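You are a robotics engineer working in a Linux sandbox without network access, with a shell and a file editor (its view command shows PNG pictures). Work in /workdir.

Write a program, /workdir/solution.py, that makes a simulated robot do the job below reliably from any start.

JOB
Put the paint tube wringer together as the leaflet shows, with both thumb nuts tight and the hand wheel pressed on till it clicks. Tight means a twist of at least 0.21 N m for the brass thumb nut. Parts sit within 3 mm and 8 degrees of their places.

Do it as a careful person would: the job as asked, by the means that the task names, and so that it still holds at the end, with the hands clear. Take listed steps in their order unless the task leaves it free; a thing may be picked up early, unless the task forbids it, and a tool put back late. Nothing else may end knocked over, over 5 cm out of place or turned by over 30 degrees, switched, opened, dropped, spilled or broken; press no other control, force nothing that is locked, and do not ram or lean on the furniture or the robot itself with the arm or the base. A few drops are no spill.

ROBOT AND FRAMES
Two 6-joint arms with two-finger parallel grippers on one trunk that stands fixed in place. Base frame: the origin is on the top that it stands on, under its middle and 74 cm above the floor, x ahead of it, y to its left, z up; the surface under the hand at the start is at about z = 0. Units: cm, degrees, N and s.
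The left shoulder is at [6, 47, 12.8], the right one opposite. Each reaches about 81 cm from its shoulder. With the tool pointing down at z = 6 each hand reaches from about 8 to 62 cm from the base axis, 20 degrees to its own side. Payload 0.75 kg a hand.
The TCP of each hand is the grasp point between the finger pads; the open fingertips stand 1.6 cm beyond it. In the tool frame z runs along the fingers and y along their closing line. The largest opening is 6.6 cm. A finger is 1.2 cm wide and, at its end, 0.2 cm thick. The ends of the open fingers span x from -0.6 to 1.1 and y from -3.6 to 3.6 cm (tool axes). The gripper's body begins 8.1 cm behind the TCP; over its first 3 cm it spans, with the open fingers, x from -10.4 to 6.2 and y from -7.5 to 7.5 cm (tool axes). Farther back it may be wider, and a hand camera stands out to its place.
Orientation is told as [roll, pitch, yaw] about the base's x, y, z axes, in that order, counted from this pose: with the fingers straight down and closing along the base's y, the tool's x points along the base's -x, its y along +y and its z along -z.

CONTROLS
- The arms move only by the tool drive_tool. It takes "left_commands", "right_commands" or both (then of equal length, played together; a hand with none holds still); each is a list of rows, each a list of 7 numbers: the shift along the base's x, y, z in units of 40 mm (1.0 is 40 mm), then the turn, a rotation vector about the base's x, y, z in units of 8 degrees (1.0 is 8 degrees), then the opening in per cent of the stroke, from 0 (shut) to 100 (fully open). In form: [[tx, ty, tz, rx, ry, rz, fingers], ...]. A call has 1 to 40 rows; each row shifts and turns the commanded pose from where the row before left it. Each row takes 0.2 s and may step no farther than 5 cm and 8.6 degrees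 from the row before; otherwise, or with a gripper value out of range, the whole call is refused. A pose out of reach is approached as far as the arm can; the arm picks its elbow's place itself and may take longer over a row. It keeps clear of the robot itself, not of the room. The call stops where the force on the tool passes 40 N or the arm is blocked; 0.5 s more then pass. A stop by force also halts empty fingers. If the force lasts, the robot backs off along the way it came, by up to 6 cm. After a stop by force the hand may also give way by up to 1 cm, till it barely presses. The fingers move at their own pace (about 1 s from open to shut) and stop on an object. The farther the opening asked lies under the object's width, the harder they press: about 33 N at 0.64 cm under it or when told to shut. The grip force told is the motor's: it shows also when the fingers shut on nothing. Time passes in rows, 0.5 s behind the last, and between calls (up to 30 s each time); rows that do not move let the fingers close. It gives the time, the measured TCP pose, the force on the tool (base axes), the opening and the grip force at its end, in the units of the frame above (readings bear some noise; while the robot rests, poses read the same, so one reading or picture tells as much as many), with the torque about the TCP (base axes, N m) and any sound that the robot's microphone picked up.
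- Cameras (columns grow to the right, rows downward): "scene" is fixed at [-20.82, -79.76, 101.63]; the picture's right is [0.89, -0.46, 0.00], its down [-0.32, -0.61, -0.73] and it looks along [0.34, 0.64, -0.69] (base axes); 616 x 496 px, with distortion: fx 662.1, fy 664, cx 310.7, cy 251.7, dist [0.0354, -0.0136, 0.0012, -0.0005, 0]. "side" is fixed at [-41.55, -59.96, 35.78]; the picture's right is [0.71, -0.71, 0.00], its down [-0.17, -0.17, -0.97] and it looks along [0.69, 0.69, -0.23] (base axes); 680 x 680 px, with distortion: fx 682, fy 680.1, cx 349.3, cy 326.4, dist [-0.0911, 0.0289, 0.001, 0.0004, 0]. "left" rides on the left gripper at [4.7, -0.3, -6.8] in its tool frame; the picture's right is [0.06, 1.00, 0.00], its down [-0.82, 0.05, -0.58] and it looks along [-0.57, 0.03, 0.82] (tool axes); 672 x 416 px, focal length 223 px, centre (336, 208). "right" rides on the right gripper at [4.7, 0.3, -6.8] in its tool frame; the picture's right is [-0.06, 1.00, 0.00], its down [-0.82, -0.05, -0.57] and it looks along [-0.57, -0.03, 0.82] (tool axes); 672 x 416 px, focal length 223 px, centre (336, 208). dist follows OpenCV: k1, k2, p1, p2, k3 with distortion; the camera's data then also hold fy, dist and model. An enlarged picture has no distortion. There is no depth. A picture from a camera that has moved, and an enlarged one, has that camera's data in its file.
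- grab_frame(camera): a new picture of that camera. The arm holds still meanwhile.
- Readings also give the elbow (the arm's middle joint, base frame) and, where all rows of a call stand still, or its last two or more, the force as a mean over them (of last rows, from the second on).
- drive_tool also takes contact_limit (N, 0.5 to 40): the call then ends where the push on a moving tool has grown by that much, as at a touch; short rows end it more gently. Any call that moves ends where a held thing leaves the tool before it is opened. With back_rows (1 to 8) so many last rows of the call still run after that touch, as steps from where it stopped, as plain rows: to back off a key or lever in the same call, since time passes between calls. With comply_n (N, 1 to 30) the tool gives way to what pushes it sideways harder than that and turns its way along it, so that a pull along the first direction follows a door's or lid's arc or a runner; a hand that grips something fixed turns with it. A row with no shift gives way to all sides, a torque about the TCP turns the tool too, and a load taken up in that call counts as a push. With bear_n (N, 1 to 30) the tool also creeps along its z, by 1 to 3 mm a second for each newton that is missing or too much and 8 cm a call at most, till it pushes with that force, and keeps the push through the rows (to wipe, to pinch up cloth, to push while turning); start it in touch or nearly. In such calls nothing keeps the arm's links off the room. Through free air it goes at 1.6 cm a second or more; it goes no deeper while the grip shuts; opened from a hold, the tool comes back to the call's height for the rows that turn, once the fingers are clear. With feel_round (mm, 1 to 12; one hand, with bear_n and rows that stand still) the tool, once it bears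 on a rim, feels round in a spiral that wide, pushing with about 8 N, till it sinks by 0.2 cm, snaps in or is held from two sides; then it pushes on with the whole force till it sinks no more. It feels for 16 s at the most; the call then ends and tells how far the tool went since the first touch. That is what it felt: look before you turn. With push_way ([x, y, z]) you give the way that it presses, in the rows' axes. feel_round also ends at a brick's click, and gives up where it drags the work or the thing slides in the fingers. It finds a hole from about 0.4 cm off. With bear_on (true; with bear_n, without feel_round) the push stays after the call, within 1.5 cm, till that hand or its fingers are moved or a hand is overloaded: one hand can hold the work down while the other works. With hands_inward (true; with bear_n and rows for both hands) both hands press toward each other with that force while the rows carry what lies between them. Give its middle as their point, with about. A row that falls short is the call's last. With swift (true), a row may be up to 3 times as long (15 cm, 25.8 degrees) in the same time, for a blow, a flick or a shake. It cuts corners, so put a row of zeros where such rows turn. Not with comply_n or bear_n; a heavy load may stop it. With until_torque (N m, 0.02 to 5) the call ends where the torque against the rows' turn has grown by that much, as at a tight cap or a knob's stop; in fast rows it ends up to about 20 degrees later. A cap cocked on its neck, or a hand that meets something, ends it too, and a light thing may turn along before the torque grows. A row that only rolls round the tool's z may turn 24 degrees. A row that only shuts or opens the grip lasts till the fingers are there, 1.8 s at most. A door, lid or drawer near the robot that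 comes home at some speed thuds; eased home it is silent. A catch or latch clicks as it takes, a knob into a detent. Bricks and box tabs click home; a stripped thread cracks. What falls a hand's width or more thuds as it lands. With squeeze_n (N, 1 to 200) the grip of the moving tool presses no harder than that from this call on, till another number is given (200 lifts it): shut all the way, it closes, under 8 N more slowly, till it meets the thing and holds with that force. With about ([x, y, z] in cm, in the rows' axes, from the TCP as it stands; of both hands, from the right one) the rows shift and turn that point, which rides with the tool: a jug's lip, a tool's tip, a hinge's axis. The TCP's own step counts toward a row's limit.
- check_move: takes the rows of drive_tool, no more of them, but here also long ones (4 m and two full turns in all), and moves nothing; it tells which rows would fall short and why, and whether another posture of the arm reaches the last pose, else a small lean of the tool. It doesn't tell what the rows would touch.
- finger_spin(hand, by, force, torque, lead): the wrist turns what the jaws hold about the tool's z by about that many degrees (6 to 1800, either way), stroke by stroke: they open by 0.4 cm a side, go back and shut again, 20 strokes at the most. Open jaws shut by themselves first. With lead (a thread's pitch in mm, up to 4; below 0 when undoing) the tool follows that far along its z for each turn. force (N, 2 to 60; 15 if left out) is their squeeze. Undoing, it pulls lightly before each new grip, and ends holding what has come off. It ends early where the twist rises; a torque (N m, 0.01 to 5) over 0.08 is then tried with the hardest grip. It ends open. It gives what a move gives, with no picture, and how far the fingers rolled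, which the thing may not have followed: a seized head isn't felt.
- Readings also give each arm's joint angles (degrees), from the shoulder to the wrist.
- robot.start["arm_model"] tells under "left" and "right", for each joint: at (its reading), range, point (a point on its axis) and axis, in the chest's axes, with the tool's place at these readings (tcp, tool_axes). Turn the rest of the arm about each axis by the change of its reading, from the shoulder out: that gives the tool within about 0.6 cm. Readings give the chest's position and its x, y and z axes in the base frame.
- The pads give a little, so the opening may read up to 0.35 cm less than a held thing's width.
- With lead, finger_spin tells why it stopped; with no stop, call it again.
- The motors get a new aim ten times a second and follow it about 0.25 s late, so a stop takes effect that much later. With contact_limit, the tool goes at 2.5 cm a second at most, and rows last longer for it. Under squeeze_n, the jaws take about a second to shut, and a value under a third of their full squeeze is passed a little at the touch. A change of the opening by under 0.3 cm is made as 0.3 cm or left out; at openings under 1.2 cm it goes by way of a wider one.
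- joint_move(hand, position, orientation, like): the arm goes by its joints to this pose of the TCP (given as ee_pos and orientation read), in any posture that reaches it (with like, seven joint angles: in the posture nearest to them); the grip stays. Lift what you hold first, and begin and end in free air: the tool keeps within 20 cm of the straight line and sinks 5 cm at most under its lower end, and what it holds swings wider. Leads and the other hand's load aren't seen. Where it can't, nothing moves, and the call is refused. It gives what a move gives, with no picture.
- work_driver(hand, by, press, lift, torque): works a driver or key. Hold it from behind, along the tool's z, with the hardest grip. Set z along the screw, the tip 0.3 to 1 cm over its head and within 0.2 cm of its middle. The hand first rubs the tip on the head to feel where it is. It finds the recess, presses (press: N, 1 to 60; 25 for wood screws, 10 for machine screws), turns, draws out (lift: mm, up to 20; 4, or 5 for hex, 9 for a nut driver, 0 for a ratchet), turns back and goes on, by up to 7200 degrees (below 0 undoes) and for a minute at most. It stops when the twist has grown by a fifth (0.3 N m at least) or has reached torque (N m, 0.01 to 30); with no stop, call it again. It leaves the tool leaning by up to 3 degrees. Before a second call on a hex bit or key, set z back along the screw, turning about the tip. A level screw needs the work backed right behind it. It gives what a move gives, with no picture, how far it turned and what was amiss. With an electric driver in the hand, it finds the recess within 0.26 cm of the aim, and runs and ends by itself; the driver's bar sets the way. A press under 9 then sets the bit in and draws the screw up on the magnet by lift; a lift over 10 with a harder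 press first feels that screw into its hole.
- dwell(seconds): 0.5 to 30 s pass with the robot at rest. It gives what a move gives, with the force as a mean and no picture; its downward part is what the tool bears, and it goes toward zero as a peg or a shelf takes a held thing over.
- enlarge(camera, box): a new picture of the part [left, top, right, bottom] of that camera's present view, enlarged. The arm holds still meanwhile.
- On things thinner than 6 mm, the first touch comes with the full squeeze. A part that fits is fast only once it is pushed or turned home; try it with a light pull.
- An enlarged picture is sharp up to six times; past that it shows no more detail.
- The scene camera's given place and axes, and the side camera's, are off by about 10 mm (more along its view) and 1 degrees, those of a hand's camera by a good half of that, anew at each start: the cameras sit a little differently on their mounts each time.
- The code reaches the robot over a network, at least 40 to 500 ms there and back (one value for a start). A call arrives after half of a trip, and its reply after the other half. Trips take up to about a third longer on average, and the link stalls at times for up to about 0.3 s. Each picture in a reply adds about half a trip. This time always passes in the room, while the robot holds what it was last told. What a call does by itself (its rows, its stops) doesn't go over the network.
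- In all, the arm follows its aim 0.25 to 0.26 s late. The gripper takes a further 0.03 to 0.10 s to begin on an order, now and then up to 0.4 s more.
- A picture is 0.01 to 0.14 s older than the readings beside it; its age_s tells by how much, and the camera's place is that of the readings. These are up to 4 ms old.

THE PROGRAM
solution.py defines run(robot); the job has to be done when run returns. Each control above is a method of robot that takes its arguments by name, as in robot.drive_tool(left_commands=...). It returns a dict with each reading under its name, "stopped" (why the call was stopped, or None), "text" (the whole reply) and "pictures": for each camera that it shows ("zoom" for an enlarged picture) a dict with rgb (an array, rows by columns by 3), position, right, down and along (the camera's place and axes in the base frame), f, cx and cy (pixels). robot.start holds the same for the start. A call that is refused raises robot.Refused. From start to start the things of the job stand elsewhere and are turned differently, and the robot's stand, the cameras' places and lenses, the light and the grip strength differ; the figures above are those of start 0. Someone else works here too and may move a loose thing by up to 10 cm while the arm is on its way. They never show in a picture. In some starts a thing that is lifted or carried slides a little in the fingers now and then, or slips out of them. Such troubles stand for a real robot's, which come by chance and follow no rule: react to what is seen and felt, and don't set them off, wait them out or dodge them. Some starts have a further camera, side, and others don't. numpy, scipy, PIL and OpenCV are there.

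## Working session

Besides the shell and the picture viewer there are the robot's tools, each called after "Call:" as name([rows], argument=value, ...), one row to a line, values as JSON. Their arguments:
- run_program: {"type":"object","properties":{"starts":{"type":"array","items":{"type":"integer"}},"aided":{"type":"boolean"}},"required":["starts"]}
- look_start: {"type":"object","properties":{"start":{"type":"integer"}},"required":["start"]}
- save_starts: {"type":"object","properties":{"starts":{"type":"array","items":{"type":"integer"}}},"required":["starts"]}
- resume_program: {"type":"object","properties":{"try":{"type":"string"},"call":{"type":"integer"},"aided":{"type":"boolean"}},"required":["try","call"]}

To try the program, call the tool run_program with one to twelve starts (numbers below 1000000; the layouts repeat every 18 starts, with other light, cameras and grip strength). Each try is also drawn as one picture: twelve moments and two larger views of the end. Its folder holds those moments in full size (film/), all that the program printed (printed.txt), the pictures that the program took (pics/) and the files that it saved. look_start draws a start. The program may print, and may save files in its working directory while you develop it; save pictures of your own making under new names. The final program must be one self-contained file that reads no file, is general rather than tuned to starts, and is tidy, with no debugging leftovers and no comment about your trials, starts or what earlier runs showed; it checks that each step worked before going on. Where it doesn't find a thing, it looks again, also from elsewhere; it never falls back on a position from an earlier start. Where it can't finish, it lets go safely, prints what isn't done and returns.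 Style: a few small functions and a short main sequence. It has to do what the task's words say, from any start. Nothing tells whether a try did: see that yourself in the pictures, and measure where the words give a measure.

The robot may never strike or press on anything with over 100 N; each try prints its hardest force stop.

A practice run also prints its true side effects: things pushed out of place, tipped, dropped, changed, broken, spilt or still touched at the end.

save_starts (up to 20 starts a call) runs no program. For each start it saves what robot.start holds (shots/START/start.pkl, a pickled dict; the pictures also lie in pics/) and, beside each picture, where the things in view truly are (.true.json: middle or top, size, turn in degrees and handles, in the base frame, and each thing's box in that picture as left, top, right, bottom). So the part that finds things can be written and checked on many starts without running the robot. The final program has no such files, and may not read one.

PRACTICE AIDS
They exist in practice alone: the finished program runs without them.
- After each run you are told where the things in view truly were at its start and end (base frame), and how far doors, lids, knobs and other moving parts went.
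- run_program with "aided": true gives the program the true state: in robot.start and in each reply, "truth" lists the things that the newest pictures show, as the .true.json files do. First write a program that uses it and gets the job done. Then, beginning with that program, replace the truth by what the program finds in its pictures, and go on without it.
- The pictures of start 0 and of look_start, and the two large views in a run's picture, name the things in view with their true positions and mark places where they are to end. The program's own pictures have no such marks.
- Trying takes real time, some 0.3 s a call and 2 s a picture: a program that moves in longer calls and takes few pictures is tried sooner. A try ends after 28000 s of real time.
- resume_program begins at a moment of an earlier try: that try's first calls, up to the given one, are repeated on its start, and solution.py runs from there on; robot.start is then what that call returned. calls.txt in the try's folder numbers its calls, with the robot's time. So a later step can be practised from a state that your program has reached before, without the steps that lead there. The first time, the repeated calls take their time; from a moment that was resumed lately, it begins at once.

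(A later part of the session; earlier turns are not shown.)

View /workdir/v/a.png

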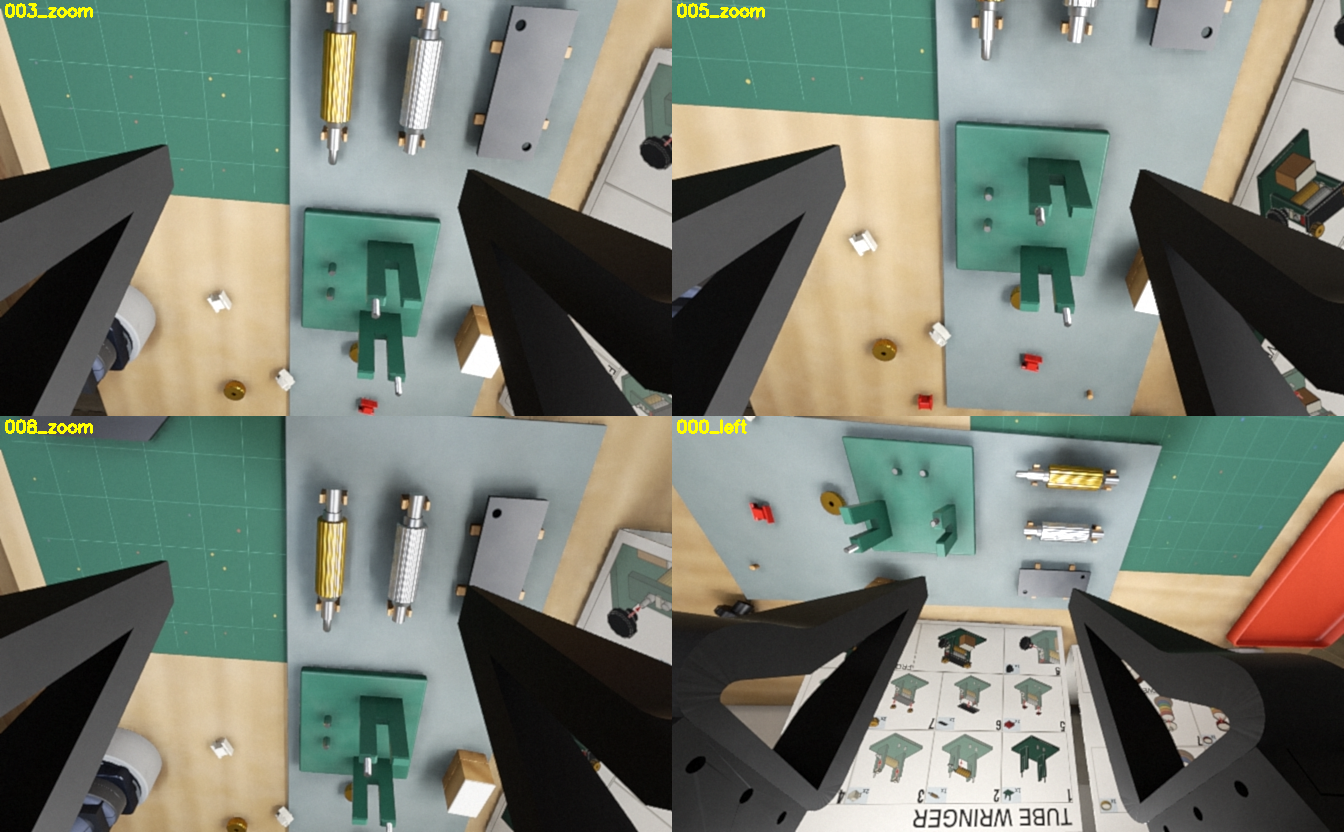

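```bash
cd /workdir; wc -l src/*.py; cat src/a_geo.py src/b_pic.py
```

```text
  140 src/a_geo.py
  154 src/b_pic.py
  197 src/c_shapes.py
  207 src/d_kin.py
  154 src/e_cal.py
  100 src/f_see.py
  211 src/g_pick.py
  192 src/h_fit.py
   52 src/m_main.py
  236 src/z_dev.py
 1643 total
import collections
import copy
import dataclasses
import functools
import itertools

import cv2
import numpy as np
from scipy.optimize import least_squares
from scipy.spatial import ConvexHull
from scipy.spatial.transform import Rotation

X, Y, Z = np.eye(3)


# ---------------------------------------------------------------- poses

def unit(v):
    return v / np.linalg.norm(v, axis=-1, keepdims=True)


def turn(axis, degrees):
    return Rotation.from_rotvec(np.radians(degrees) * np.asarray(axis, float)).as_matrix()


def rotvec(R):
    return Rotation.from_matrix(R).as_rotvec()


def pose(p=(0, 0, 0), R=np.eye(3)):
    T = np.eye(4)
    T[:3, :3], T[:3, 3] = R, p
    return T


def inv(T):
    return pose(-T[:3, :3].T @ T[:3, 3], T[:3, :3].T)


def apply(T, points):
    return np.asarray(points, float) @ T[:3, :3].T + T[:3, 3]


def twist(T):
    """A pose as six numbers: shift and rotation vector."""
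    return np.r_[T[:3, 3], rotvec(T[:3, :3])]


def untwist(v):
    return pose(v[:3], Rotation.from_rotvec(v[3:]).as_matrix())


def between(a, b):
    """The angle between two directions, in degrees."""
    return np.degrees(np.arctan2(np.linalg.norm(np.cross(a, b)), a @ b))


def onto(a, b):
    """The least turn that takes direction a to direction b."""
    return turn(unit(np.cross(a, b) + 1e-12), between(a, b))


# ---------------------------------------------------------------- shapes

def box(x, y, z):
    return np.array([(a, b, c) for a in x for b in y for c in z], float)


def lathe(rings, at=(0, 0), sides=40):
    """Corners of a convex round body about z, from (height, radius) pairs."""
    a = np.arange(sides) * 2 * np.pi / sides
    return np.vstack([np.c_[at[0] + r * np.cos(a), at[1] + r * np.sin(a), np.full(sides, z)] for z, r in rings])


class Shape:
    """A union of convex bodies, with points along its edges to compare with pictures."""

    def __init__(self, bodies, spacing, holes=(), plain=()):
        hulls = [ConvexHull(b) for b in [*bodies, *plain]]
        self.corners = np.vstack([h.points[h.vertices] for h in hulls])
        self.radius = np.linalg.norm(np.ptp(self.corners, axis=0)) / 2
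        self.planes = [np.unique(h.equations.round(6), axis=0) for h in hulls]
        rows = [self.edge_points(h, spacing) for h in hulls[:len(bodies)]]
        rows = np.vstack(rows) if rows else np.zeros((0, 12))
        rows = rows[self.stands_out(rows)]
        for centre, radius, up in holes:
            a = np.linspace(0, 2 * np.pi, int(24 * radius / spacing) + 16, endpoint=False)
            out = np.c_[np.cos(a), np.sin(a), 0 * a]
            rows = np.vstack([rows, np.c_[centre + radius * out, np.cross(Z, out), np.tile(np.r_[0, 0, up, 0, 0, up], (len(a), 1))]])
        self.rows = rows
        self.keep(slice(None))

    def keep(self, which):
        self.points, self.along, self.n1, self.n2 = np.split(self.rows[which], 4, axis=1)
        bend = (self.n1 * self.n2).sum(1)
        self.sharp = (bend < 0.915) | (bend > 0.999999)

    @staticmethod
    def edge_points(hull, spacing):
        rows, normals = [], hull.equations[:, :3]
        for i, (corners, beside) in enumerate(zip(hull.simplices, hull.neighbors)):
            for k, j in enumerate(beside):
                if j > i and normals[i] @ normals[j] < 0.9999:
                    a, b = hull.points[np.delete(corners, k)]
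                    n = int(np.linalg.norm(b - a) / spacing + (0.618 * len(rows)) % 1) or int(len(rows) % 2 == 0)
                    t = (np.arange(n)[:, None] + 0.5) / max(n, 1)
                    rows.append(np.c_[a + t * (b - a), np.tile(np.r_[unit(b - a), normals[i], normals[j]], (n, 1))])
        return np.vstack(rows)

    def stands_out(self, rows):
        """Tells the edges of the union from those that are buried or lie flush with another body."""
        p, along, n1, n2 = np.split(rows, 4, axis=1)
        filled = 0
        for a in (np.arange(16) + 0.5) * np.pi / 8:
            filled = filled + self.inside(p + 0.01 * (np.cos(a) * n1 + np.sin(a) * np.cross(along, n1)))
        covered = self.inside(p + 0.01 * unit(n1 + n2))
        return (filled < 16) & ((filled < 8) | (filled > 9) | (~covered & ((n1 * n2).sum(1) > 0.9)))

    def inside(self, points, margin=0.0):
        hit = np.zeros(len(points), bool)
        for planes in self.planes:
            hit |= (points @ planes[:, :3].T + planes[:, 3]).max(1) < margin
        return hit

    def hides(self, eye, points, margin=-0.015):
        """Which of the points this shape hides from the eye (all in its own axes)."""
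        hidden = np.zeros(len(points), bool)
        for planes in self.planes:
            start = planes[:, :3] @ eye + planes[:, 3] - margin
            rate = (points - eye) @ planes[:, :3].T
            t = -start / np.where(abs(rate) < 1e-9, 1e-9, rate)
            hidden |= np.where(rate < 0, t, 0).max(1) < np.where(rate >= 0, t, 1).min(1).clip(max=1)
        return hidden

    def facing(self, eye):
        """Edge points that show from the eye if nothing is in the way, and which of them are outline."""
        a, b = ((eye - self.points) * self.n1).sum(1) > 0, ((eye - self.points) * self.n2).sum(1) > 0
        return (a != b) | (a & b & self.sharp), a != b


# ---------------------------------------------------------------- pictures

class View:
    """One picture, the pose of its camera, and the (shape, pose) of things that may be in the way."""

    def __init__(self, picture, camera, cover=()):
        self.rgb, self.camera, self.eye, self.cover = np.ascontiguousarray(picture['rgb']), camera, camera[:3, 3], list(cover)
        self.f, self.centre = picture['f'], np.array([picture['cx'], picture['cy']]) - 0.5
        self.size = np.array(self.rgb.shape[1::-1])
        self.tone = np.sqrt(self.rgb.astype(np.float32) / np.float32(max(np.percentile(self.rgb[::4, ::4], 90), 60)) + 0.01)
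        self.blurred = {}

    def smooth(self, sigma):
        if sigma not in self.blurred:
            self.blurred[sigma] = cv2.GaussianBlur(self.tone, (0, 0), sigma)
        return self.blurred[sigma]

    def project(self, points):
        c = (points - self.eye) @ self.camera[:3, :3]
        return self.centre + self.f * c[..., :2] / np.maximum(c[..., 2:], 0.3)

    def ray(self, pixel):
        d = (np.asarray(pixel, float) - self.centre) / self.f
        return unit(np.concatenate([d, np.ones_like(d[..., :1])], -1)) @ self.camera[:3, :3].T

    def shows(self, points):
        pixels = self.project(points)
        seen = ((pixels > 3) & (pixels < self.size - 4)).all(-1)
        for shape, T in self.cover:
            seen[seen] = ~shape.hides(apply(inv(T), self.eye), apply(inv(T), points[seen]))
        return seen


def sample(image, pixels):
    return cv2.remap(image, pixels.astype(np.float32), None, cv2.INTER_LINEAR, borderMode=cv2.BORDER_REPLICATE)


def shown(view, shape, T, most=1400):
    """Indices of the shape's edge points that the view would show at pose T."""
    eye = apply(inv(T), view.eye)
    index = np.flatnonzero(shape.facing(eye)[0])
    if len(index) > most:
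        index = index[np.linspace(0, len(index) - 1, most).astype(int)]
    index = index[view.shows(apply(T, shape.points[index]))]
    return index[~shape.hides(eye, shape.points[index])]


def trace(view, shape, T, index):
    """Pixels of edge points, the directions across the edges, and how far each moves across per twist of the shape."""
    p, C = shape.points[index], inv(view.camera) @ T
    c, uv = apply(C, p), view.project(apply(T, p))
    across = unit(view.project(apply(T, p + 0.01 * shape.along[index])) - uv + 1e-12)[:, ::-1] * [-1, 1]
    g = view.f / c[:, 2:] * np.c_[across, -(across * c[:, :2]).sum(1) / c[:, 2]] @ C[:3, :3]
    return uv, across, np.c_[g, np.cross(p, g)]


def steps_across(view, uv, across, reach):
    """Offsets along each point's cross line, and the strength of the colour step there (zero off the peaks)."""
    stride = max(1.0, reach / 12)
    s = np.arange(-int(reach / stride) - 2, int(reach / stride) + 3) * stride
    image, along = view.smooth(round(0.7 * stride, 1)), across[:, ::-1] * [-1, 1]
    profile = sum(sample(image, (uv + side * stride * along)[:, None] + s[:, None] * across[:, None]) for side in (-2, 0, 2))
    g = np.linalg.norm(profile[:, 2:] - profile[:, :-2], axis=2) / 3
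    a, b, c = g[:, :-2], g[:, 1:-1], g[:, 2:]
    peak = (b > a) & (b >= c)
    offset = s[2:-2] + stride * 0.5 * (a - c) / np.minimum(a - 2 * b + c, -1e-9) * peak
    return offset, peak * b ** 2 / (b ** 2 + 0.05 ** 2)


def agreement(view, shape, T):
    """The share of the shape's edges that the picture bears out at pose T: in all, and in the direction where it is least."""
    index = shown(view, shape, T)
    if len(index) < 12:
        return 0.0
    uv, across, _ = trace(view, shape, T, index)
    offset, strength = steps_across(view, uv, across, 3)
    met = (strength * np.exp(-0.5 * (offset / 1.2) ** 2)).max(1)
    least = np.linalg.eigvals(np.linalg.solve(across.T @ across + np.eye(2), (across.T * met) @ across)).real.min()
    return float(met.mean() + least) / 2


def leeway(shift, degrees, axes=np.eye(3)):
    """How far a pose may be off along and about the given axes, as a covariance in the base frame."""
    both = np.kron(np.eye(2), axes)
    return both @ np.diag(np.r_[np.ones(3) * shift, np.ones(3) * np.radians(degrees)] ** 2) @ both.T


def fit(view, shape, T, doubt, reaches=(16, 8, 4, 2.5), base=None):
    """Moves pose T till the shape's edges lie on the picture's, and gives the agreement and the pose.
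    What the picture leaves open stays near base, within the doubt."""
    base = T if base is None else base
    both = np.kron(np.eye(2), base[:3, :3])
    hold = both.T @ np.linalg.inv(doubt) @ both
    for reach in reaches:
        index = shown(view, shape, T)
        if len(index) < 12:
            return 0.0, T
        uv, across, _ = trace(view, shape, T, index)
        offset, strength = steps_across(view, uv, across, reach)
        for sigma in reach * np.array([0.6, 0.5, 0.4, 0.3, 0.3]):
            now, _, J = trace(view, shape, T, index)
            miss = offset - ((now - uv) * across).sum(1)[:, None]
            like = strength * np.exp(-0.5 * (miss / sigma) ** 2)
            share = 60 / len(index) / sigma ** 2 * like / (like.sum(1, keepdims=True) + 0.15)
            T = T @ untwist(np.linalg.solve((J.T * share.sum(1)) @ J + hold, J.T @ (share * miss).sum(1) - hold @ twist(inv(base) @ T)))
    return agreement(view, shape, T), T


def edge_maps(view, scale):
    """For eight directions, how strong an edge lies near each pixel of the picture shrunk by scale."""
    image = cv2.GaussianBlur(cv2.resize(view.tone, None, fx=1 / scale, fy=1 / scale, interpolation=cv2.INTER_AREA), (0, 0), 0.6)
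    gx, gy = cv2.Sobel(image, -1, 1, 0) / 4, cv2.Sobel(image, -1, 0, 1) / 4
    xx, yy, xy = (gx * gx).sum(2), (gy * gy).sum(2), (gx * gy).sum(2)
    power, maps = xx + yy + 1e-9, []
    for a in np.arange(8) * np.pi / 8:
        aligned = (xx * np.cos(a) ** 2 + yy * np.sin(a) ** 2 + xy * np.sin(2 * a)) / power
        strength = (power / (power + 0.1 ** 2) * aligned ** 4).astype(np.float32)
        maps.append(cv2.GaussianBlur(cv2.dilate(strength, np.ones((2, 2))), (0, 0), 0.9))
    return np.array(maps)


def rank(view, shape, guesses, doubt):
    """Slides each guessed pose over the picture as far as the doubt allows. Gives (score, pose), best first, and the grain in pixels."""
    per_cm = view.f / np.mean([np.linalg.norm(T[:3, 3] - view.eye) for T in guesses])
    scale = max(1.0, per_cm * (2 * shape.radius) ** 0.7 / 36)
    n = int(np.linalg.eigvalsh(doubt[:3, :3])[-1] ** 0.5 * per_cm / scale / 1.5) + 1
    shifts, pad = (np.mgrid[-n:n + 1, -n:n + 1].reshape(2, -1).T * 1.5).round().astype(int), 2 * n + 2
    maps, ranked = np.pad(edge_maps(view, scale), ((0, 0), (pad, pad), (pad, pad))), []
    for T in guesses:
        index = shown(view, shape, T, most=140)
        if len(index) >= 14:
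            uv, across, _ = trace(view, shape, T, index)
            u, v = ((uv + 0.5) / scale + 0.5).astype(int).T + pad
            k = (np.arctan2(across[:, 1], across[:, 0]) * 8 / np.pi).round().astype(int) % 8
            score = maps.take(np.ravel_multi_index((k, v, u), maps.shape) + (shifts @ [1, maps.shape[2]])[:, None]).sum(1) / (len(index) + 10)
            middle = apply(T, shape.points[index].mean(0))
            J = (view.project(middle + 0.01 * np.eye(3)) - view.project(middle)).T / 0.01
            slide = doubt[:3, :3] @ J.T @ np.linalg.solve(J @ doubt[:3, :3] @ J.T, scale * shifts[score.argmax()])
            ranked.append((score.max(), pose(slide) @ T))
    return sorted(ranked, key=lambda r: -r[0]), scale


def best(fits):
    return max(fits, key=lambda r: r[0])


def search(view, shape, guesses, doubt, keep=6, allowed=lambda T: True):
    """The agreement and the pose of the best fit that the guesses lead to. The first guess is also tried as it stands."""
    ranked, scale = rank(view, shape, guesses, doubt)
    starts = [guesses[0], *itertools.islice((T for _, T in ranked[:60] if allowed(T)), keep)]
    fits = [fit(view, shape, T, doubt, np.maximum(scale * np.array([4, 2.5, 1.5, 1, 0]), 2.5)) for T in starts]
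    return best((agrees * allowed(T), T) for agrees, T in fits)
```

```bash
cd /workdir; cat src/c_shapes.py src/d_kin.py
```

```text
# ---------------------------------------------------------------- the wringer's shapes (cm)

BOARD_TOP, BASE_TOP, SLOT_FLOOR, POST_TOP, STUD_TOP = 0.6, 2.0, 5.2, 10.5, 12.3
SLOT_X, POST_Y, STUD_X, DOWEL_X = 1.95, 4.5, 1.5, -3.45


def frame_shape(*more):
    """Its origin lies on the table, under the middle of its base."""
    rounding = [(0.38 * (1 - np.cos(a)), BASE_TOP - 0.38 * (1 - np.sin(a))) for a in np.radians(np.arange(0, 91, 22.5))] + [(0, BOARD_TOP)]
    bodies = [np.vstack([box((i - 6.42, 6.42 - i), (i - 7.51, 7.51 - i), (z - 1e-4,)) for i, z in rounding])]
    for s in (1, -1):
        y = s * POST_Y
        bodies.append(box((SLOT_X - 0.645, SLOT_X + 0.645), (y - 0.495, y + 0.495), (BASE_TOP, SLOT_FLOOR)))
        for e in (1, -1):
            bodies.append(np.vstack([box(SLOT_X + e * np.array([0.645, 2.19]), (y - 0.495, y + 0.495), (BASE_TOP, POST_TOP - 0.23)),
                                     box(SLOT_X + e * np.array([0.83, 2.19]), (y - 0.41, y + 0.41), (POST_TOP,))]))
        bodies.append(lathe([(POST_TOP, 0.29), (STUD_TOP - 0.13, 0.29), (STUD_TOP - 0.01, 0.2)], (SLOT_X - s * STUD_X, y), 24))
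        bodies.append(lathe([(BASE_TOP, 0.39), (3.07, 0.39), (3.38, 0.28)], (DOWEL_X, s * 1.6), 24))
    shape = Shape([*bodies, *more], 0.15)
    shape.keep(shape.points[:, 2] > BASE_TOP - 0.39)
    return shape


@functools.cache
def fingers_shape(width):
    """Both fingers at this opening, in the tool's axes. Only their ends have edges that are worth comparing."""
    def section(s, x, y, z):
        return box(x, s * (width / 2 + np.array(y)), (z,))
    ends = [np.vstack([section(s, (-0.145, 0.855), (0, 0.144), 1.6), section(s, (-1.8, 1.76), (0.46, 2.21), -3)]) for s in (1, -1)]
    roots = [np.vstack([section(s, (-1.5, 1.7), (0.35, 1.9), -2), section(s, (-2.6, 3), (0.2, 4), -6.5)]) for s in (1, -1)]
    shape = Shape(ends, 0.1, plain=roots)
    shape.keep(shape.points[:, 2] > -1.6)
    return shape


def block_shape():
    """The flanges run along x."""
    body = np.vstack([box((-0.6, 0.6), (-0.565, 0.565), (-0.6, 0.6)), box((-0.5, 0.5), (-0.565, 0.565), (-0.7, 0.7))])
    flange = np.vstack([box((-1.05, 1.05), (0.565,), (-0.35, 0.35)), box((-1.05, 1.05), (0.645, 0.875), (-0.43, 0.43))])
    return Shape([body, flange, -flange], 0.05)


def nut_shape():
    bodies = [lathe([(-0.7, 0.99), (-0.3, 0.99)]), lathe([(-0.3, 1.32), (-0.2, 1.385), (0.6, 1.385), (0.7, 1.33)])]
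    return Shape(bodies, 0.06, holes=[((0, 0, 0.7), 0.32, 1), ((0, 0, -0.7), 0.41, -1)])


def wheel_shape():
    bodies, a = [lathe([(-1.5, 1.0), (0.2, 1.0)])], np.radians(np.r_[-15:16:5, 165:196:5])
    for b in a + np.arange(6)[:, None] * np.pi / 6:
        r = 2.32 + 0.074 * np.cos(12 * a)
        bodies.append(np.vstack([np.c_[(r - i) * np.cos(b), (r - i) * np.sin(b), 0 * b + z] for z, i in ((0.1, 0.19), (0.3, 0), (1.3, 0), (1.5, 0.19))]))
    return Shape(bodies, 0.08)


def roller_shape(stub):
    """It lies along y, the stub toward -y."""
    bodies = [lathe([(-3.3, 1.08), (-3.21, 1.24), (3.21, 1.24), (3.3, 1.08)]), lathe([(-3.9, 0.78), (3.9, 0.78)]), lathe([(-5.6, 0.6), (5.6, 0.6)])]
    bodies += stub * [lathe([(5.6, 0.39), (7.15, 0.39), (7.28, 0.3)])]
    return Shape([b @ turn(X, 90).T for b in bodies], 0.1)


def plate_shape():
    return Shape([box((-2.3, 2.3), (-5.7, 5.7), (-0.4, 0.4))], 0.1, holes=[((-s * STUD_X, s * POST_Y, 0.4 * u), 0.375, u) for s in (1, -1) for u in (1, -1)])


def bed_shape():
    return Shape([box((-1.7, 1.7), (-2.8, 2.8), (-2.4, 2.4))], 0.1, holes=[((0, y, -2.4), 0.45, -1) for y in (-1.6, 1.6)])


def leaflet_shape():
    """The printed face of the easel; its origin lies on the table, under the ridge."""
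    return Shape([np.vstack([box((-9.65, -9.5), (-21, 21), (0,)), box((0, 0.15), (-21, 21), (26.5,))])], 0.5)


FRAME, LEAFLET = frame_shape(), leaflet_shape()
BRIDGED_FRAME = frame_shape(plate_shape().corners + [SLOT_X, 0, POST_TOP + 0.4])


# ---------------------------------------------------------------- the parts

FINGERTIP, WIDEST = 1.6, 6.6
Grip = collections.namedtuple('Grip', 'pose width cost final')


def grips(across, width, depths, leans, final=(), middle=0 * Z):
    """Tool poses in a part's axes. The fingers close across one axis, lean about it, and reach some depth past the middle.
    With the final leans, the best first, the part can be fitted."""
    found = []
    for y, lean, depth in itertools.product((across, -across), leans, depths):
        z = turn(across, lean) @ -Z
        cost = depths.index(depth) + (abs(lean - final[0]) / 15 if lean in final else 0)
        found.append(Grip(pose(middle + (depth - FINGERTIP) * z, np.c_[np.cross(y, z), y, z]), width, cost, lean in final))
    return found


def spins(axis, count):
    return [turn(axis, 360 * k / count) for k in range(count)]


@dataclasses.dataclass(eq=False)
class Kind:
    shape: Shape
    twins: list  # turns that leave it looking the same
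    rests: list  # how it can lie on a flat top, the right way up first
    leans: list  # how else it may be found lying
    grips: list
    keys: list  # its points that first meet the frame
    entry: float  # how far short of its place they meet it
    play: float  # how closely they have to be lined up
    axis: np.ndarray = None  # set if its turn about this axis doesn't matter
    loose: float = 0.0  # how far short of its place it stays till it is screwed or pressed home
    cradle: float = 0.0  # how far its cradles hold it off the board
    plain: float = 0.0  # how much better a picture has to agree with it, as any corner looks somewhat like it

    def height(self, R):
        return -(self.shape.corners @ R[2]).min()

    def headings(self, lies):
        """The given ways of lying at all headings that look different."""
        found = []
        for R in [H @ L for L in lies for H in spins(Z, 48 if self.shape.radius > 4 else 24)]:
            if not found or np.einsum('fij,tij->ft', found, R @ np.array(self.twins)).max() < 2.999:
                found.append(R)
        return found

    def align(self, R, to):
        """Orientation R, turned as little as will make the part look as it does at orientation to."""
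        to = max((to @ S for S in self.twins), key=lambda W: (W * R).sum())
        return to if self.axis is None else onto(R @ self.axis, to @ self.axis) @ R


UPRIGHT, ROUND, HALF = np.eye(3), range(-165, 181, 15), range(-75, 91, 15)
FLIPS = [UPRIGHT, turn(Z, 180), turn(X, 180), turn(Y, 180)]
ROLLER = dict(rests=[UPRIGHT], leans=[], grips=grips(X, 2.48, [0.9, 0.6], range(-30, 31, 10), (0, -10, 10)),
              keys=[(0, -POST_Y, -0.6), (0, POST_Y, -0.6)], play=0.1, axis=Y, cradle=0.55)
BRASS_ROLLER = Kind(roller_shape(True), [UPRIGHT], entry=5.3, **ROLLER)
STEEL_ROLLER = Kind(roller_shape(False), spins(Z, 2), entry=2.7, **ROLLER)
BLOCK = dict(shape=block_shape(), twins=FLIPS, rests=[UPRIGHT, turn(X, 90), turn(Y, 90)], leans=[turn(X, 28), turn(Y, 28)],
             grips=grips(Y, 1.75, [0.4, 0.15], HALF, (0, -15, 15, -30, 30)) + grips(X, 2.1, [0.4, 0.15], HALF),
             keys=[(-1, 0, -0.7), (1, 0, -0.7)], play=0.1)
SPACER_BLOCK, PRESSURE_BLOCK = Kind(entry=4.1, **BLOCK), Kind(entry=1.5, **BLOCK)
PLATE = Kind(plate_shape(), spins(Z, 2), [UPRIGHT, turn(X, 90), turn(X, 180)], [turn(Y, a) for a in (25, 50, 70, 110, 130, 155)] + [turn(X, 20), turn(X, 160)],
             grips(X, 4.6, [0.9, 0.4, 0.1], ROUND, (0, -15, 15)) + grips(X, 4.6, [-0.2], range(-135, 136, 90)),
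             keys=[(-STUD_X, POST_Y, -0.4), (STUD_X, -POST_Y, -0.4)], entry=1.8, play=0.05, cradle=0.8, plain=0.08)
NUT = Kind(nut_shape(), spins(Z, 24), [UPRIGHT, turn(X, 90), turn(X, 180)], [turn(X, 20), turn(X, 52)],
           grips(X, 2.77, [0.55, 0.3], ROUND, (0,), 0.2 * Z) + grips(X, 2.77, [0.55], (-135, 135), (), -0.25 * Z),
           keys=[(0, 0, -0.7)], entry=1.0, play=0.035, axis=Z, loose=0.45)
BED = Kind(bed_shape(), spins(Z, 2), [UPRIGHT, turn(X, 90), turn(Y, 90), turn(X, 180)], [turn(axis, a) for axis in (X, Y) for a in (25, 65, 115, 155)],
           grips(Y, 5.6, [0], [-15], (-15,), 0.9 * Z) + grips(Y, 5.6, [0, -0.7], ROUND) + grips(X, 3.4, [0, -0.7], ROUND),
           keys=[(0, -1.6, -2.4), (0, 1.6, -2.4)], entry=1.4, play=0.05, plain=0.17)
WHEEL = Kind(wheel_shape(), spins(Z, 12), [UPRIGHT, turn(X, 90) @ turn(Z, -15), turn(X, 180)], [turn(X, 53), turn(X, 53) @ turn(Z, 15)],
             [g._replace(pose=pose(R=turn(Z, 15)) @ g.pose) for g in
              grips(X, 4.7, [0.5], ROUND, (-45,), 0.8 * Z) + grips(X, 4.7, [0.6], (-135, 135), (), 0.45 * Z)],
             keys=[(0, 0, -1.5)], entry=1.6, play=0.04, axis=Z, loose=0.45)


@dataclasses.dataclass(eq=False)
class Part:
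    name: str
    kind: Kind
    place: np.ndarray  # where it belongs, in the frame's axes
    tint: tuple = ((0.9, 0.85), (1.6, 9))  # the least and the most of red over green, and of green over blue
    hand: str = 'left'  # which hand fits it
    pose: np.ndarray = None  # where it was last seen lying
    fitted: bool = False  # it has been seen in its place
    fast: bool = False  # it has been drawn tight, or has clicked

    @property
    def done(self):
        return self.fitted and (self.fast or not self.kind.loose)

    def looks_right(self, view, T):
        """Whether most of the part would be in view at T, and its colour shows there."""
        points = apply(T, 0.7 * self.kind.shape.points[::5])
        seen = view.shows(points)
        if seen.mean() < 0.55:
            return False
        colour = sample(view.tone, view.project(points[seen])[None])[0].mean(0)
        return (colour[:2] / colour[1:] > self.tint[0]).all() and (colour[:2] / colour[1:] < self.tint[1]).all()


def leaflet_steps():
    """The parts in the leaflet's order."""
    def in_slot(height, y=0.0):
        return pose([SLOT_X, y, SLOT_FLOOR + height])
    sides = (-POST_Y, POST_Y)
    return [Part('brass roller', BRASS_ROLLER, in_slot(0.6), ((0.9, 1.11), (1.6, 9))),
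            *[Part('white spacer block', SPACER_BLOCK, in_slot(1.9, y), ((0.9, 0.85), (1.22, 9))) for y in sides],
            Part('steel roller', STEEL_ROLLER, in_slot(3.2), ((0.9, 0.85), (1.22, 1.11))),
            *[Part('red pressure block', PRESSURE_BLOCK, in_slot(4.5, y), ((1.22, 0.85), (9, 9))) for y in sides],
            Part('bridge plate', PLATE, pose([SLOT_X, 0, POST_TOP + 0.4])),
            *[Part('thumb nut', NUT, pose([SLOT_X - np.sign(y) * STUD_X, y, POST_TOP + 1.5])) for y in sides],
            Part('tube bed', BED, pose([DOWEL_X, 0, BASE_TOP + 2.4])),
            Part('hand wheel', WHEEL, in_slot(0.6, -7.2) @ pose(R=turn(X, 90) @ turn(Z, -15)), hand='right')]


# ---------------------------------------------------------------- the arms

UPPER_ARM, FOREARM, WRIST, REACH = 30.594, 30.0, 20.0, 59.6
FLANGE = np.array([[0, 0, 1.0], [0, 1, 0], [-1, 0, 0]])
LOWEST, HIGHEST = np.radians([[-170, -160, -5, -120, 12, -168], [170, -12, 160, 120, 121, 168]])
LAG = np.radians([0.19, 1.12, 0.55, 0.21, 0.31, 0.2])  # how far friction holds each joint back from its aim
STIFFNESS, IDLE_TORQUE = np.degrees([1.7, 1.7, 1.7, 0.55, 0.55, 0.17]), np.array([0, -0.7, -0.25, 0, 0, 0])  # N m a radian, N m
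FOCAL, PICTURE, CRUISE = 223, np.array([672, 416]), 19.0


class Mishap(Exception):
    """A step didn't work; the part has to be looked for and taken again."""


def about(axis, angle):
    R, c, s = np.eye(3), np.cos(angle), np.sin(angle)
    i, j = (axis + 1) % 3, (axis + 2) % 3
    R[i, i], R[i, j], R[j, i], R[j, j] = c, -s, s, c
    return R


def downward(yaw=0.0, pitch=0.0, roll=0.0):
    return turn(Z, yaw) @ turn(Y, pitch) @ turn(X, roll) @ np.diag([-1.0, 1, -1])


def backed(T, distance):
    return T @ pose(-distance * Z)


def above(T):
    return pose(Z * max(0, CRUISE - T[2, 3])) @ T


def forward(shoulder, q):
    A = about(2, q[0]) @ about(1, q[1])
    B = A @ about(1, q[2])
    C = B @ about(0, q[3]) @ about(1, q[4]) @ about(0, q[5])
    return pose(shoulder + UPPER_ARM * A[:, 0] + FOREARM * B[:, 0] + WRIST * C[:, 0], C @ FLANGE)


def joints(shoulder, T):
    w = backed(T, WRIST)[:3, 3] - shoulder
    d = np.linalg.norm(w)
    lift = np.arcsin(w[2] / d) + np.arccos(np.clip((UPPER_ARM ** 2 + d * d - FOREARM ** 2) / (2 * UPPER_ARM * d), -1, 1))
    bend = np.arccos(np.clip((d * d - UPPER_ARM ** 2 - FOREARM ** 2) / (2 * UPPER_ARM * FOREARM), -1, 1))
    swing = np.arctan2(w[1], w[0])
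    M = (about(2, swing) @ about(1, bend - lift)).T @ T[:3, :3] @ FLANGE.T
    return np.array([swing, -lift, bend, np.arctan2(M[1, 0], -M[2, 0]), np.arccos(np.clip(M[0, 0], -1, 1)), np.arctan2(M[0, 1], M[0, 2])])


class Hand:
    """One arm with its gripper and camera. q is the joints as read, q + offsets as they truly are, q + slack as last ordered."""

    def __init__(self, robot, name, side):
        self.robot, self.name, self.side, self.shoulder = robot, name, side, np.array([6, 47 * side, 12.8])
        self.offsets, self.slack, self.opening = np.zeros(6), np.zeros(6), WIDEST
        self.part = self.held = self.grip = None  # what it holds, that part's pose in the tool's axes, and the grip as planned
        self.read(robot.start)
        self.order = self.tool[:3, :3]  # the tool's turn as last ordered
        camera = robot.start['pictures'][name]
        axes = Rotation.from_matrix(np.c_[camera['right'], camera['down'], camera['along']]).as_matrix()
        self.mount = inv(self.tool) @ pose(camera['position'], axes)

    def read(self, reply):
        roll, pitch, yaw = reply[self.name + '_orientation']
        self.q = joints(self.shoulder, pose(reply[self.name + '_ee_pos'], downward(yaw, pitch, roll)))
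        self.width, self.reply = reply[self.name + '_width'], reply

    def call(self, control, **arguments):
        try:
            self.read(getattr(self.robot, control)(**arguments))
        except self.robot.Refused as refusal:
            raise Mishap(f'the robot refused a move ({refusal})')

    def at(self, q):
        return forward(self.shoulder, q + self.offsets)

    @property
    def tool(self):
        return self.at(self.q)

    @property
    def load(self):
        return self.tool @ self.held

    def solve(self, T):
        """The joint readings for pose T, or for the nearest pose at that height if T is too far."""
        w = backed(T, WRIST)[:3, 3] - self.shoulder
        short = min(0, np.sqrt(max(REACH ** 2 - w[2] ** 2, 1)) / np.hypot(*w[:2]) - 1)
        return joints(self.shoulder, pose(short * w * [1, 1, 0]) @ T) - self.offsets

    def reaches(self, T):
        q = self.solve(T)
        return np.linalg.norm(backed(T, WRIST)[:3, 3] - self.shoulder) < REACH - 0.8 and (q > LOWEST + 0.1).all() and (q < HIGHEST - 0.1).all()

    def play(self, rows, **options):
        for row in rows:
            self.order = Rotation.from_rotvec(8 * row[3:], degrees=True).as_matrix() @ self.order
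        for i in range(0, len(rows), 40):
            commands = [[*map(float, row), min(100.0, 100 * self.opening / WIDEST)] for row in rows[i:i + 40]]
            self.call('drive_tool', **{self.name + '_commands': commands}, **options)
            if self.reply['stopped']:
                break

    def sense(self):
        """Tells from the motors' torques how far the joints' aims lie beyond them."""
        force, torque = np.array(self.reply[self.name + '_contact_force']), np.array(self.reply[self.name + '_ft_torque'])
        here, *moved = [backed(forward(self.shoulder, self.q + 1e-5 * e), WRIST) for e in np.eye(7, 6, -1)]
        work = np.array([force @ (T - here)[:3, 3] / 100 + torque @ rotvec(T[:3, :3] @ here[:3, :3].T) for T in moved])
        self.slack = (-work / 1e-5 - IDLE_TORQUE) / STIFFNESS

    def anchor(self):
        """Orders the present pose anew, so that the ordered turn is known exactly."""
        place = dict(position=self.reply[self.name + '_ee_pos'], orientation=self.reply[self.name + '_orientation'])
        self.call('joint_move', hand=self.name, **place)
        self.order = downward(*place['orientation'][::-1])

    def roll(self, to, **options):
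        """Rolls the wrist alone to this angle. Gives the torque against it."""
        angle = to - np.degrees(self.q[5])
        n = int(abs(angle) / 23.5) + 1
        self.play([np.r_[0, 0, 0, self.order[:, 2] * angle / n / 8]] * n, **options)
        return -np.sign(angle) * self.tool[:3, 2] @ self.reply[self.name + '_ft_torque']

    def drive(self, aims, **options):
        """Orders the joints through these aims, a row or more for each."""
        rows, last = [], self.q + self.slack
        for aim in aims:
            A, B = forward(self.shoulder, last), forward(self.shoulder, aim)
            step = np.r_[(B[:3, 3] - A[:3, 3]) / 4, np.degrees(rotvec(B[:3, :3] @ A[:3, :3].T)) / 8].round(7)
            n = int(max(np.linalg.norm(step[:3]) / 1.2, np.linalg.norm(step[3:]) / 1.05)) + 1
            rows, last = rows + [step / n] * n, aim
        self.play(rows, **options)
        self.slack = 0 * LAG if self.reply['stopped'] else last - self.q
        if self.part and self.width < self.grip.width / 2:
            self.part = None
            raise Mishap('it left the fingers')

    def move(self, *poses, pace=3.5):
        """Goes straight from pose to pose through free air, each joint's aim ahead by its lag."""
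        aims, last, slack = [], self.q, self.slack.clip(-LAG, LAG)
        for T in poses:
            start, goal = last, self.solve(T)
            a, b = self.at(start)[:3, 3], self.at(goal)[:3, 3]
            n = int(max(np.linalg.norm(b - a) / pace, abs(goal - start)[3:].max() / np.radians(7))) + 1
            for t in np.r_[1:n, n - 0.5, n - 0.15, n] / n:
                q = self.solve(pose(a + t * (b - a), self.at(start + t * (goal - start))[:3, :3]))
                slack, last = (slack + 4 * (q - last)).clip(-LAG, LAG), q
                aims.append(q + slack)
        self.drive(aims)
        if self.reply['stopped']:
            raise Mishap('the arm was stopped: ' + str(self.reply['stopped']))
        self.slack = np.where(abs(slack) < LAG, self.slack.clip(-LAG, LAG), slack)

    def travel(self, T):
        """Goes to T; unless it is close by, up and over everything."""
        step = twist(inv(self.tool) @ T)
        near = np.linalg.norm(step[:3]) < 3 and np.linalg.norm(step[3:]) < 0.3
        self.move(*([] if near else [above(self.tool), above(T)]), T)

    def bear(self, way, distance, force, **options):
        """Creeps straight along way, about so far, or till it presses with that force."""
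        lead = (4 * (self.solve(pose(0.5 * way) @ self.tool) - self.q)).clip(-LAG, LAG) if distance else self.slack
        self.drive([self.q + lead] * int(np.clip(distance / 0.22, 2, 40)), bear_n=force, push_way=[*map(float, way)], **options)
        self.slack = 0 * LAG if self.reply['stopped'] else lead

    def set_fingers(self, opening, squeeze=200):
        self.opening = opening
        self.play([np.zeros(6)], squeeze_n=squeeze)

    def let_go(self, opening):
        self.part = None
        self.set_fingers(opening)
        self.sense()

    def rates(self, points):
        """How points in the tool's axes move with each joint."""
        return np.array([apply(self.at(self.q + 1e-5 * e), points) - apply(self.tool, points) for e in np.eye(6)]) / 1e-5

    def nudge(self, points, goals, way, play):
        """Lines points in the tool's axes up with their goals, seen along way. Friction holds the arm while its light joints are tapped."""
        def miss():
            return ((goals - apply(self.tool, points)) @ flat).ravel()
        flat, light = np.eye(3) - np.outer(way, way), np.array([1, 0, 0, 0, 1, 1])
        boost, before, rest = np.zeros(6), np.zeros(6), self.q
        for n in range(10):
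            if np.linalg.norm(miss().reshape(-1, 3), axis=1).max() < play + 0.008 * n:
                break
            J, start = (self.rates(points) @ flat).reshape(6, -1).T * light, np.where(light, self.q, rest)
            step = np.linalg.solve(J.T @ J + 0.3 * np.eye(6), J.T @ miss())
            step *= abs(step) * np.linalg.norm(J, axis=0) / len(points) ** 0.5 > 0.45 * play
            boost *= step * before > 0
            tap = start + step + np.sign(step) * LAG * (0.9 + boost)
            self.drive([tap, tap, start + step / 2])
            boost, before = np.where((self.q - start) * np.sign(step) < 0.3 * abs(step), boost + 0.3, boost / 2), step
            self.slack += 0.5 * light * (self.q - start - step)  # a joint that strays shows where its aim truly lies

    def look(self, point, radius, cover=()):
        """A picture round a point, wide enough for a ball of that radius."""
        camera = self.tool @ self.mount
        c = apply(inv(camera), point)
        half = PICTURE / 2 * np.clip(FOCAL * radius * np.linalg.norm(c) / c[2] ** 2 / (PICTURE[1] / 2), 1 / 6, 1)
        middle = np.clip(PICTURE / 2 + FOCAL * c[:2] / max(c[2], 1), half, PICTURE - half)
        reply = self.robot.enlarge(camera=self.name, box=[round(v) for v in (*(middle - half), *(middle + half))])
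        return View(reply['pictures']['zoom'], camera, [(fingers_shape(round(self.width, 1)), self.tool), *cover])
```

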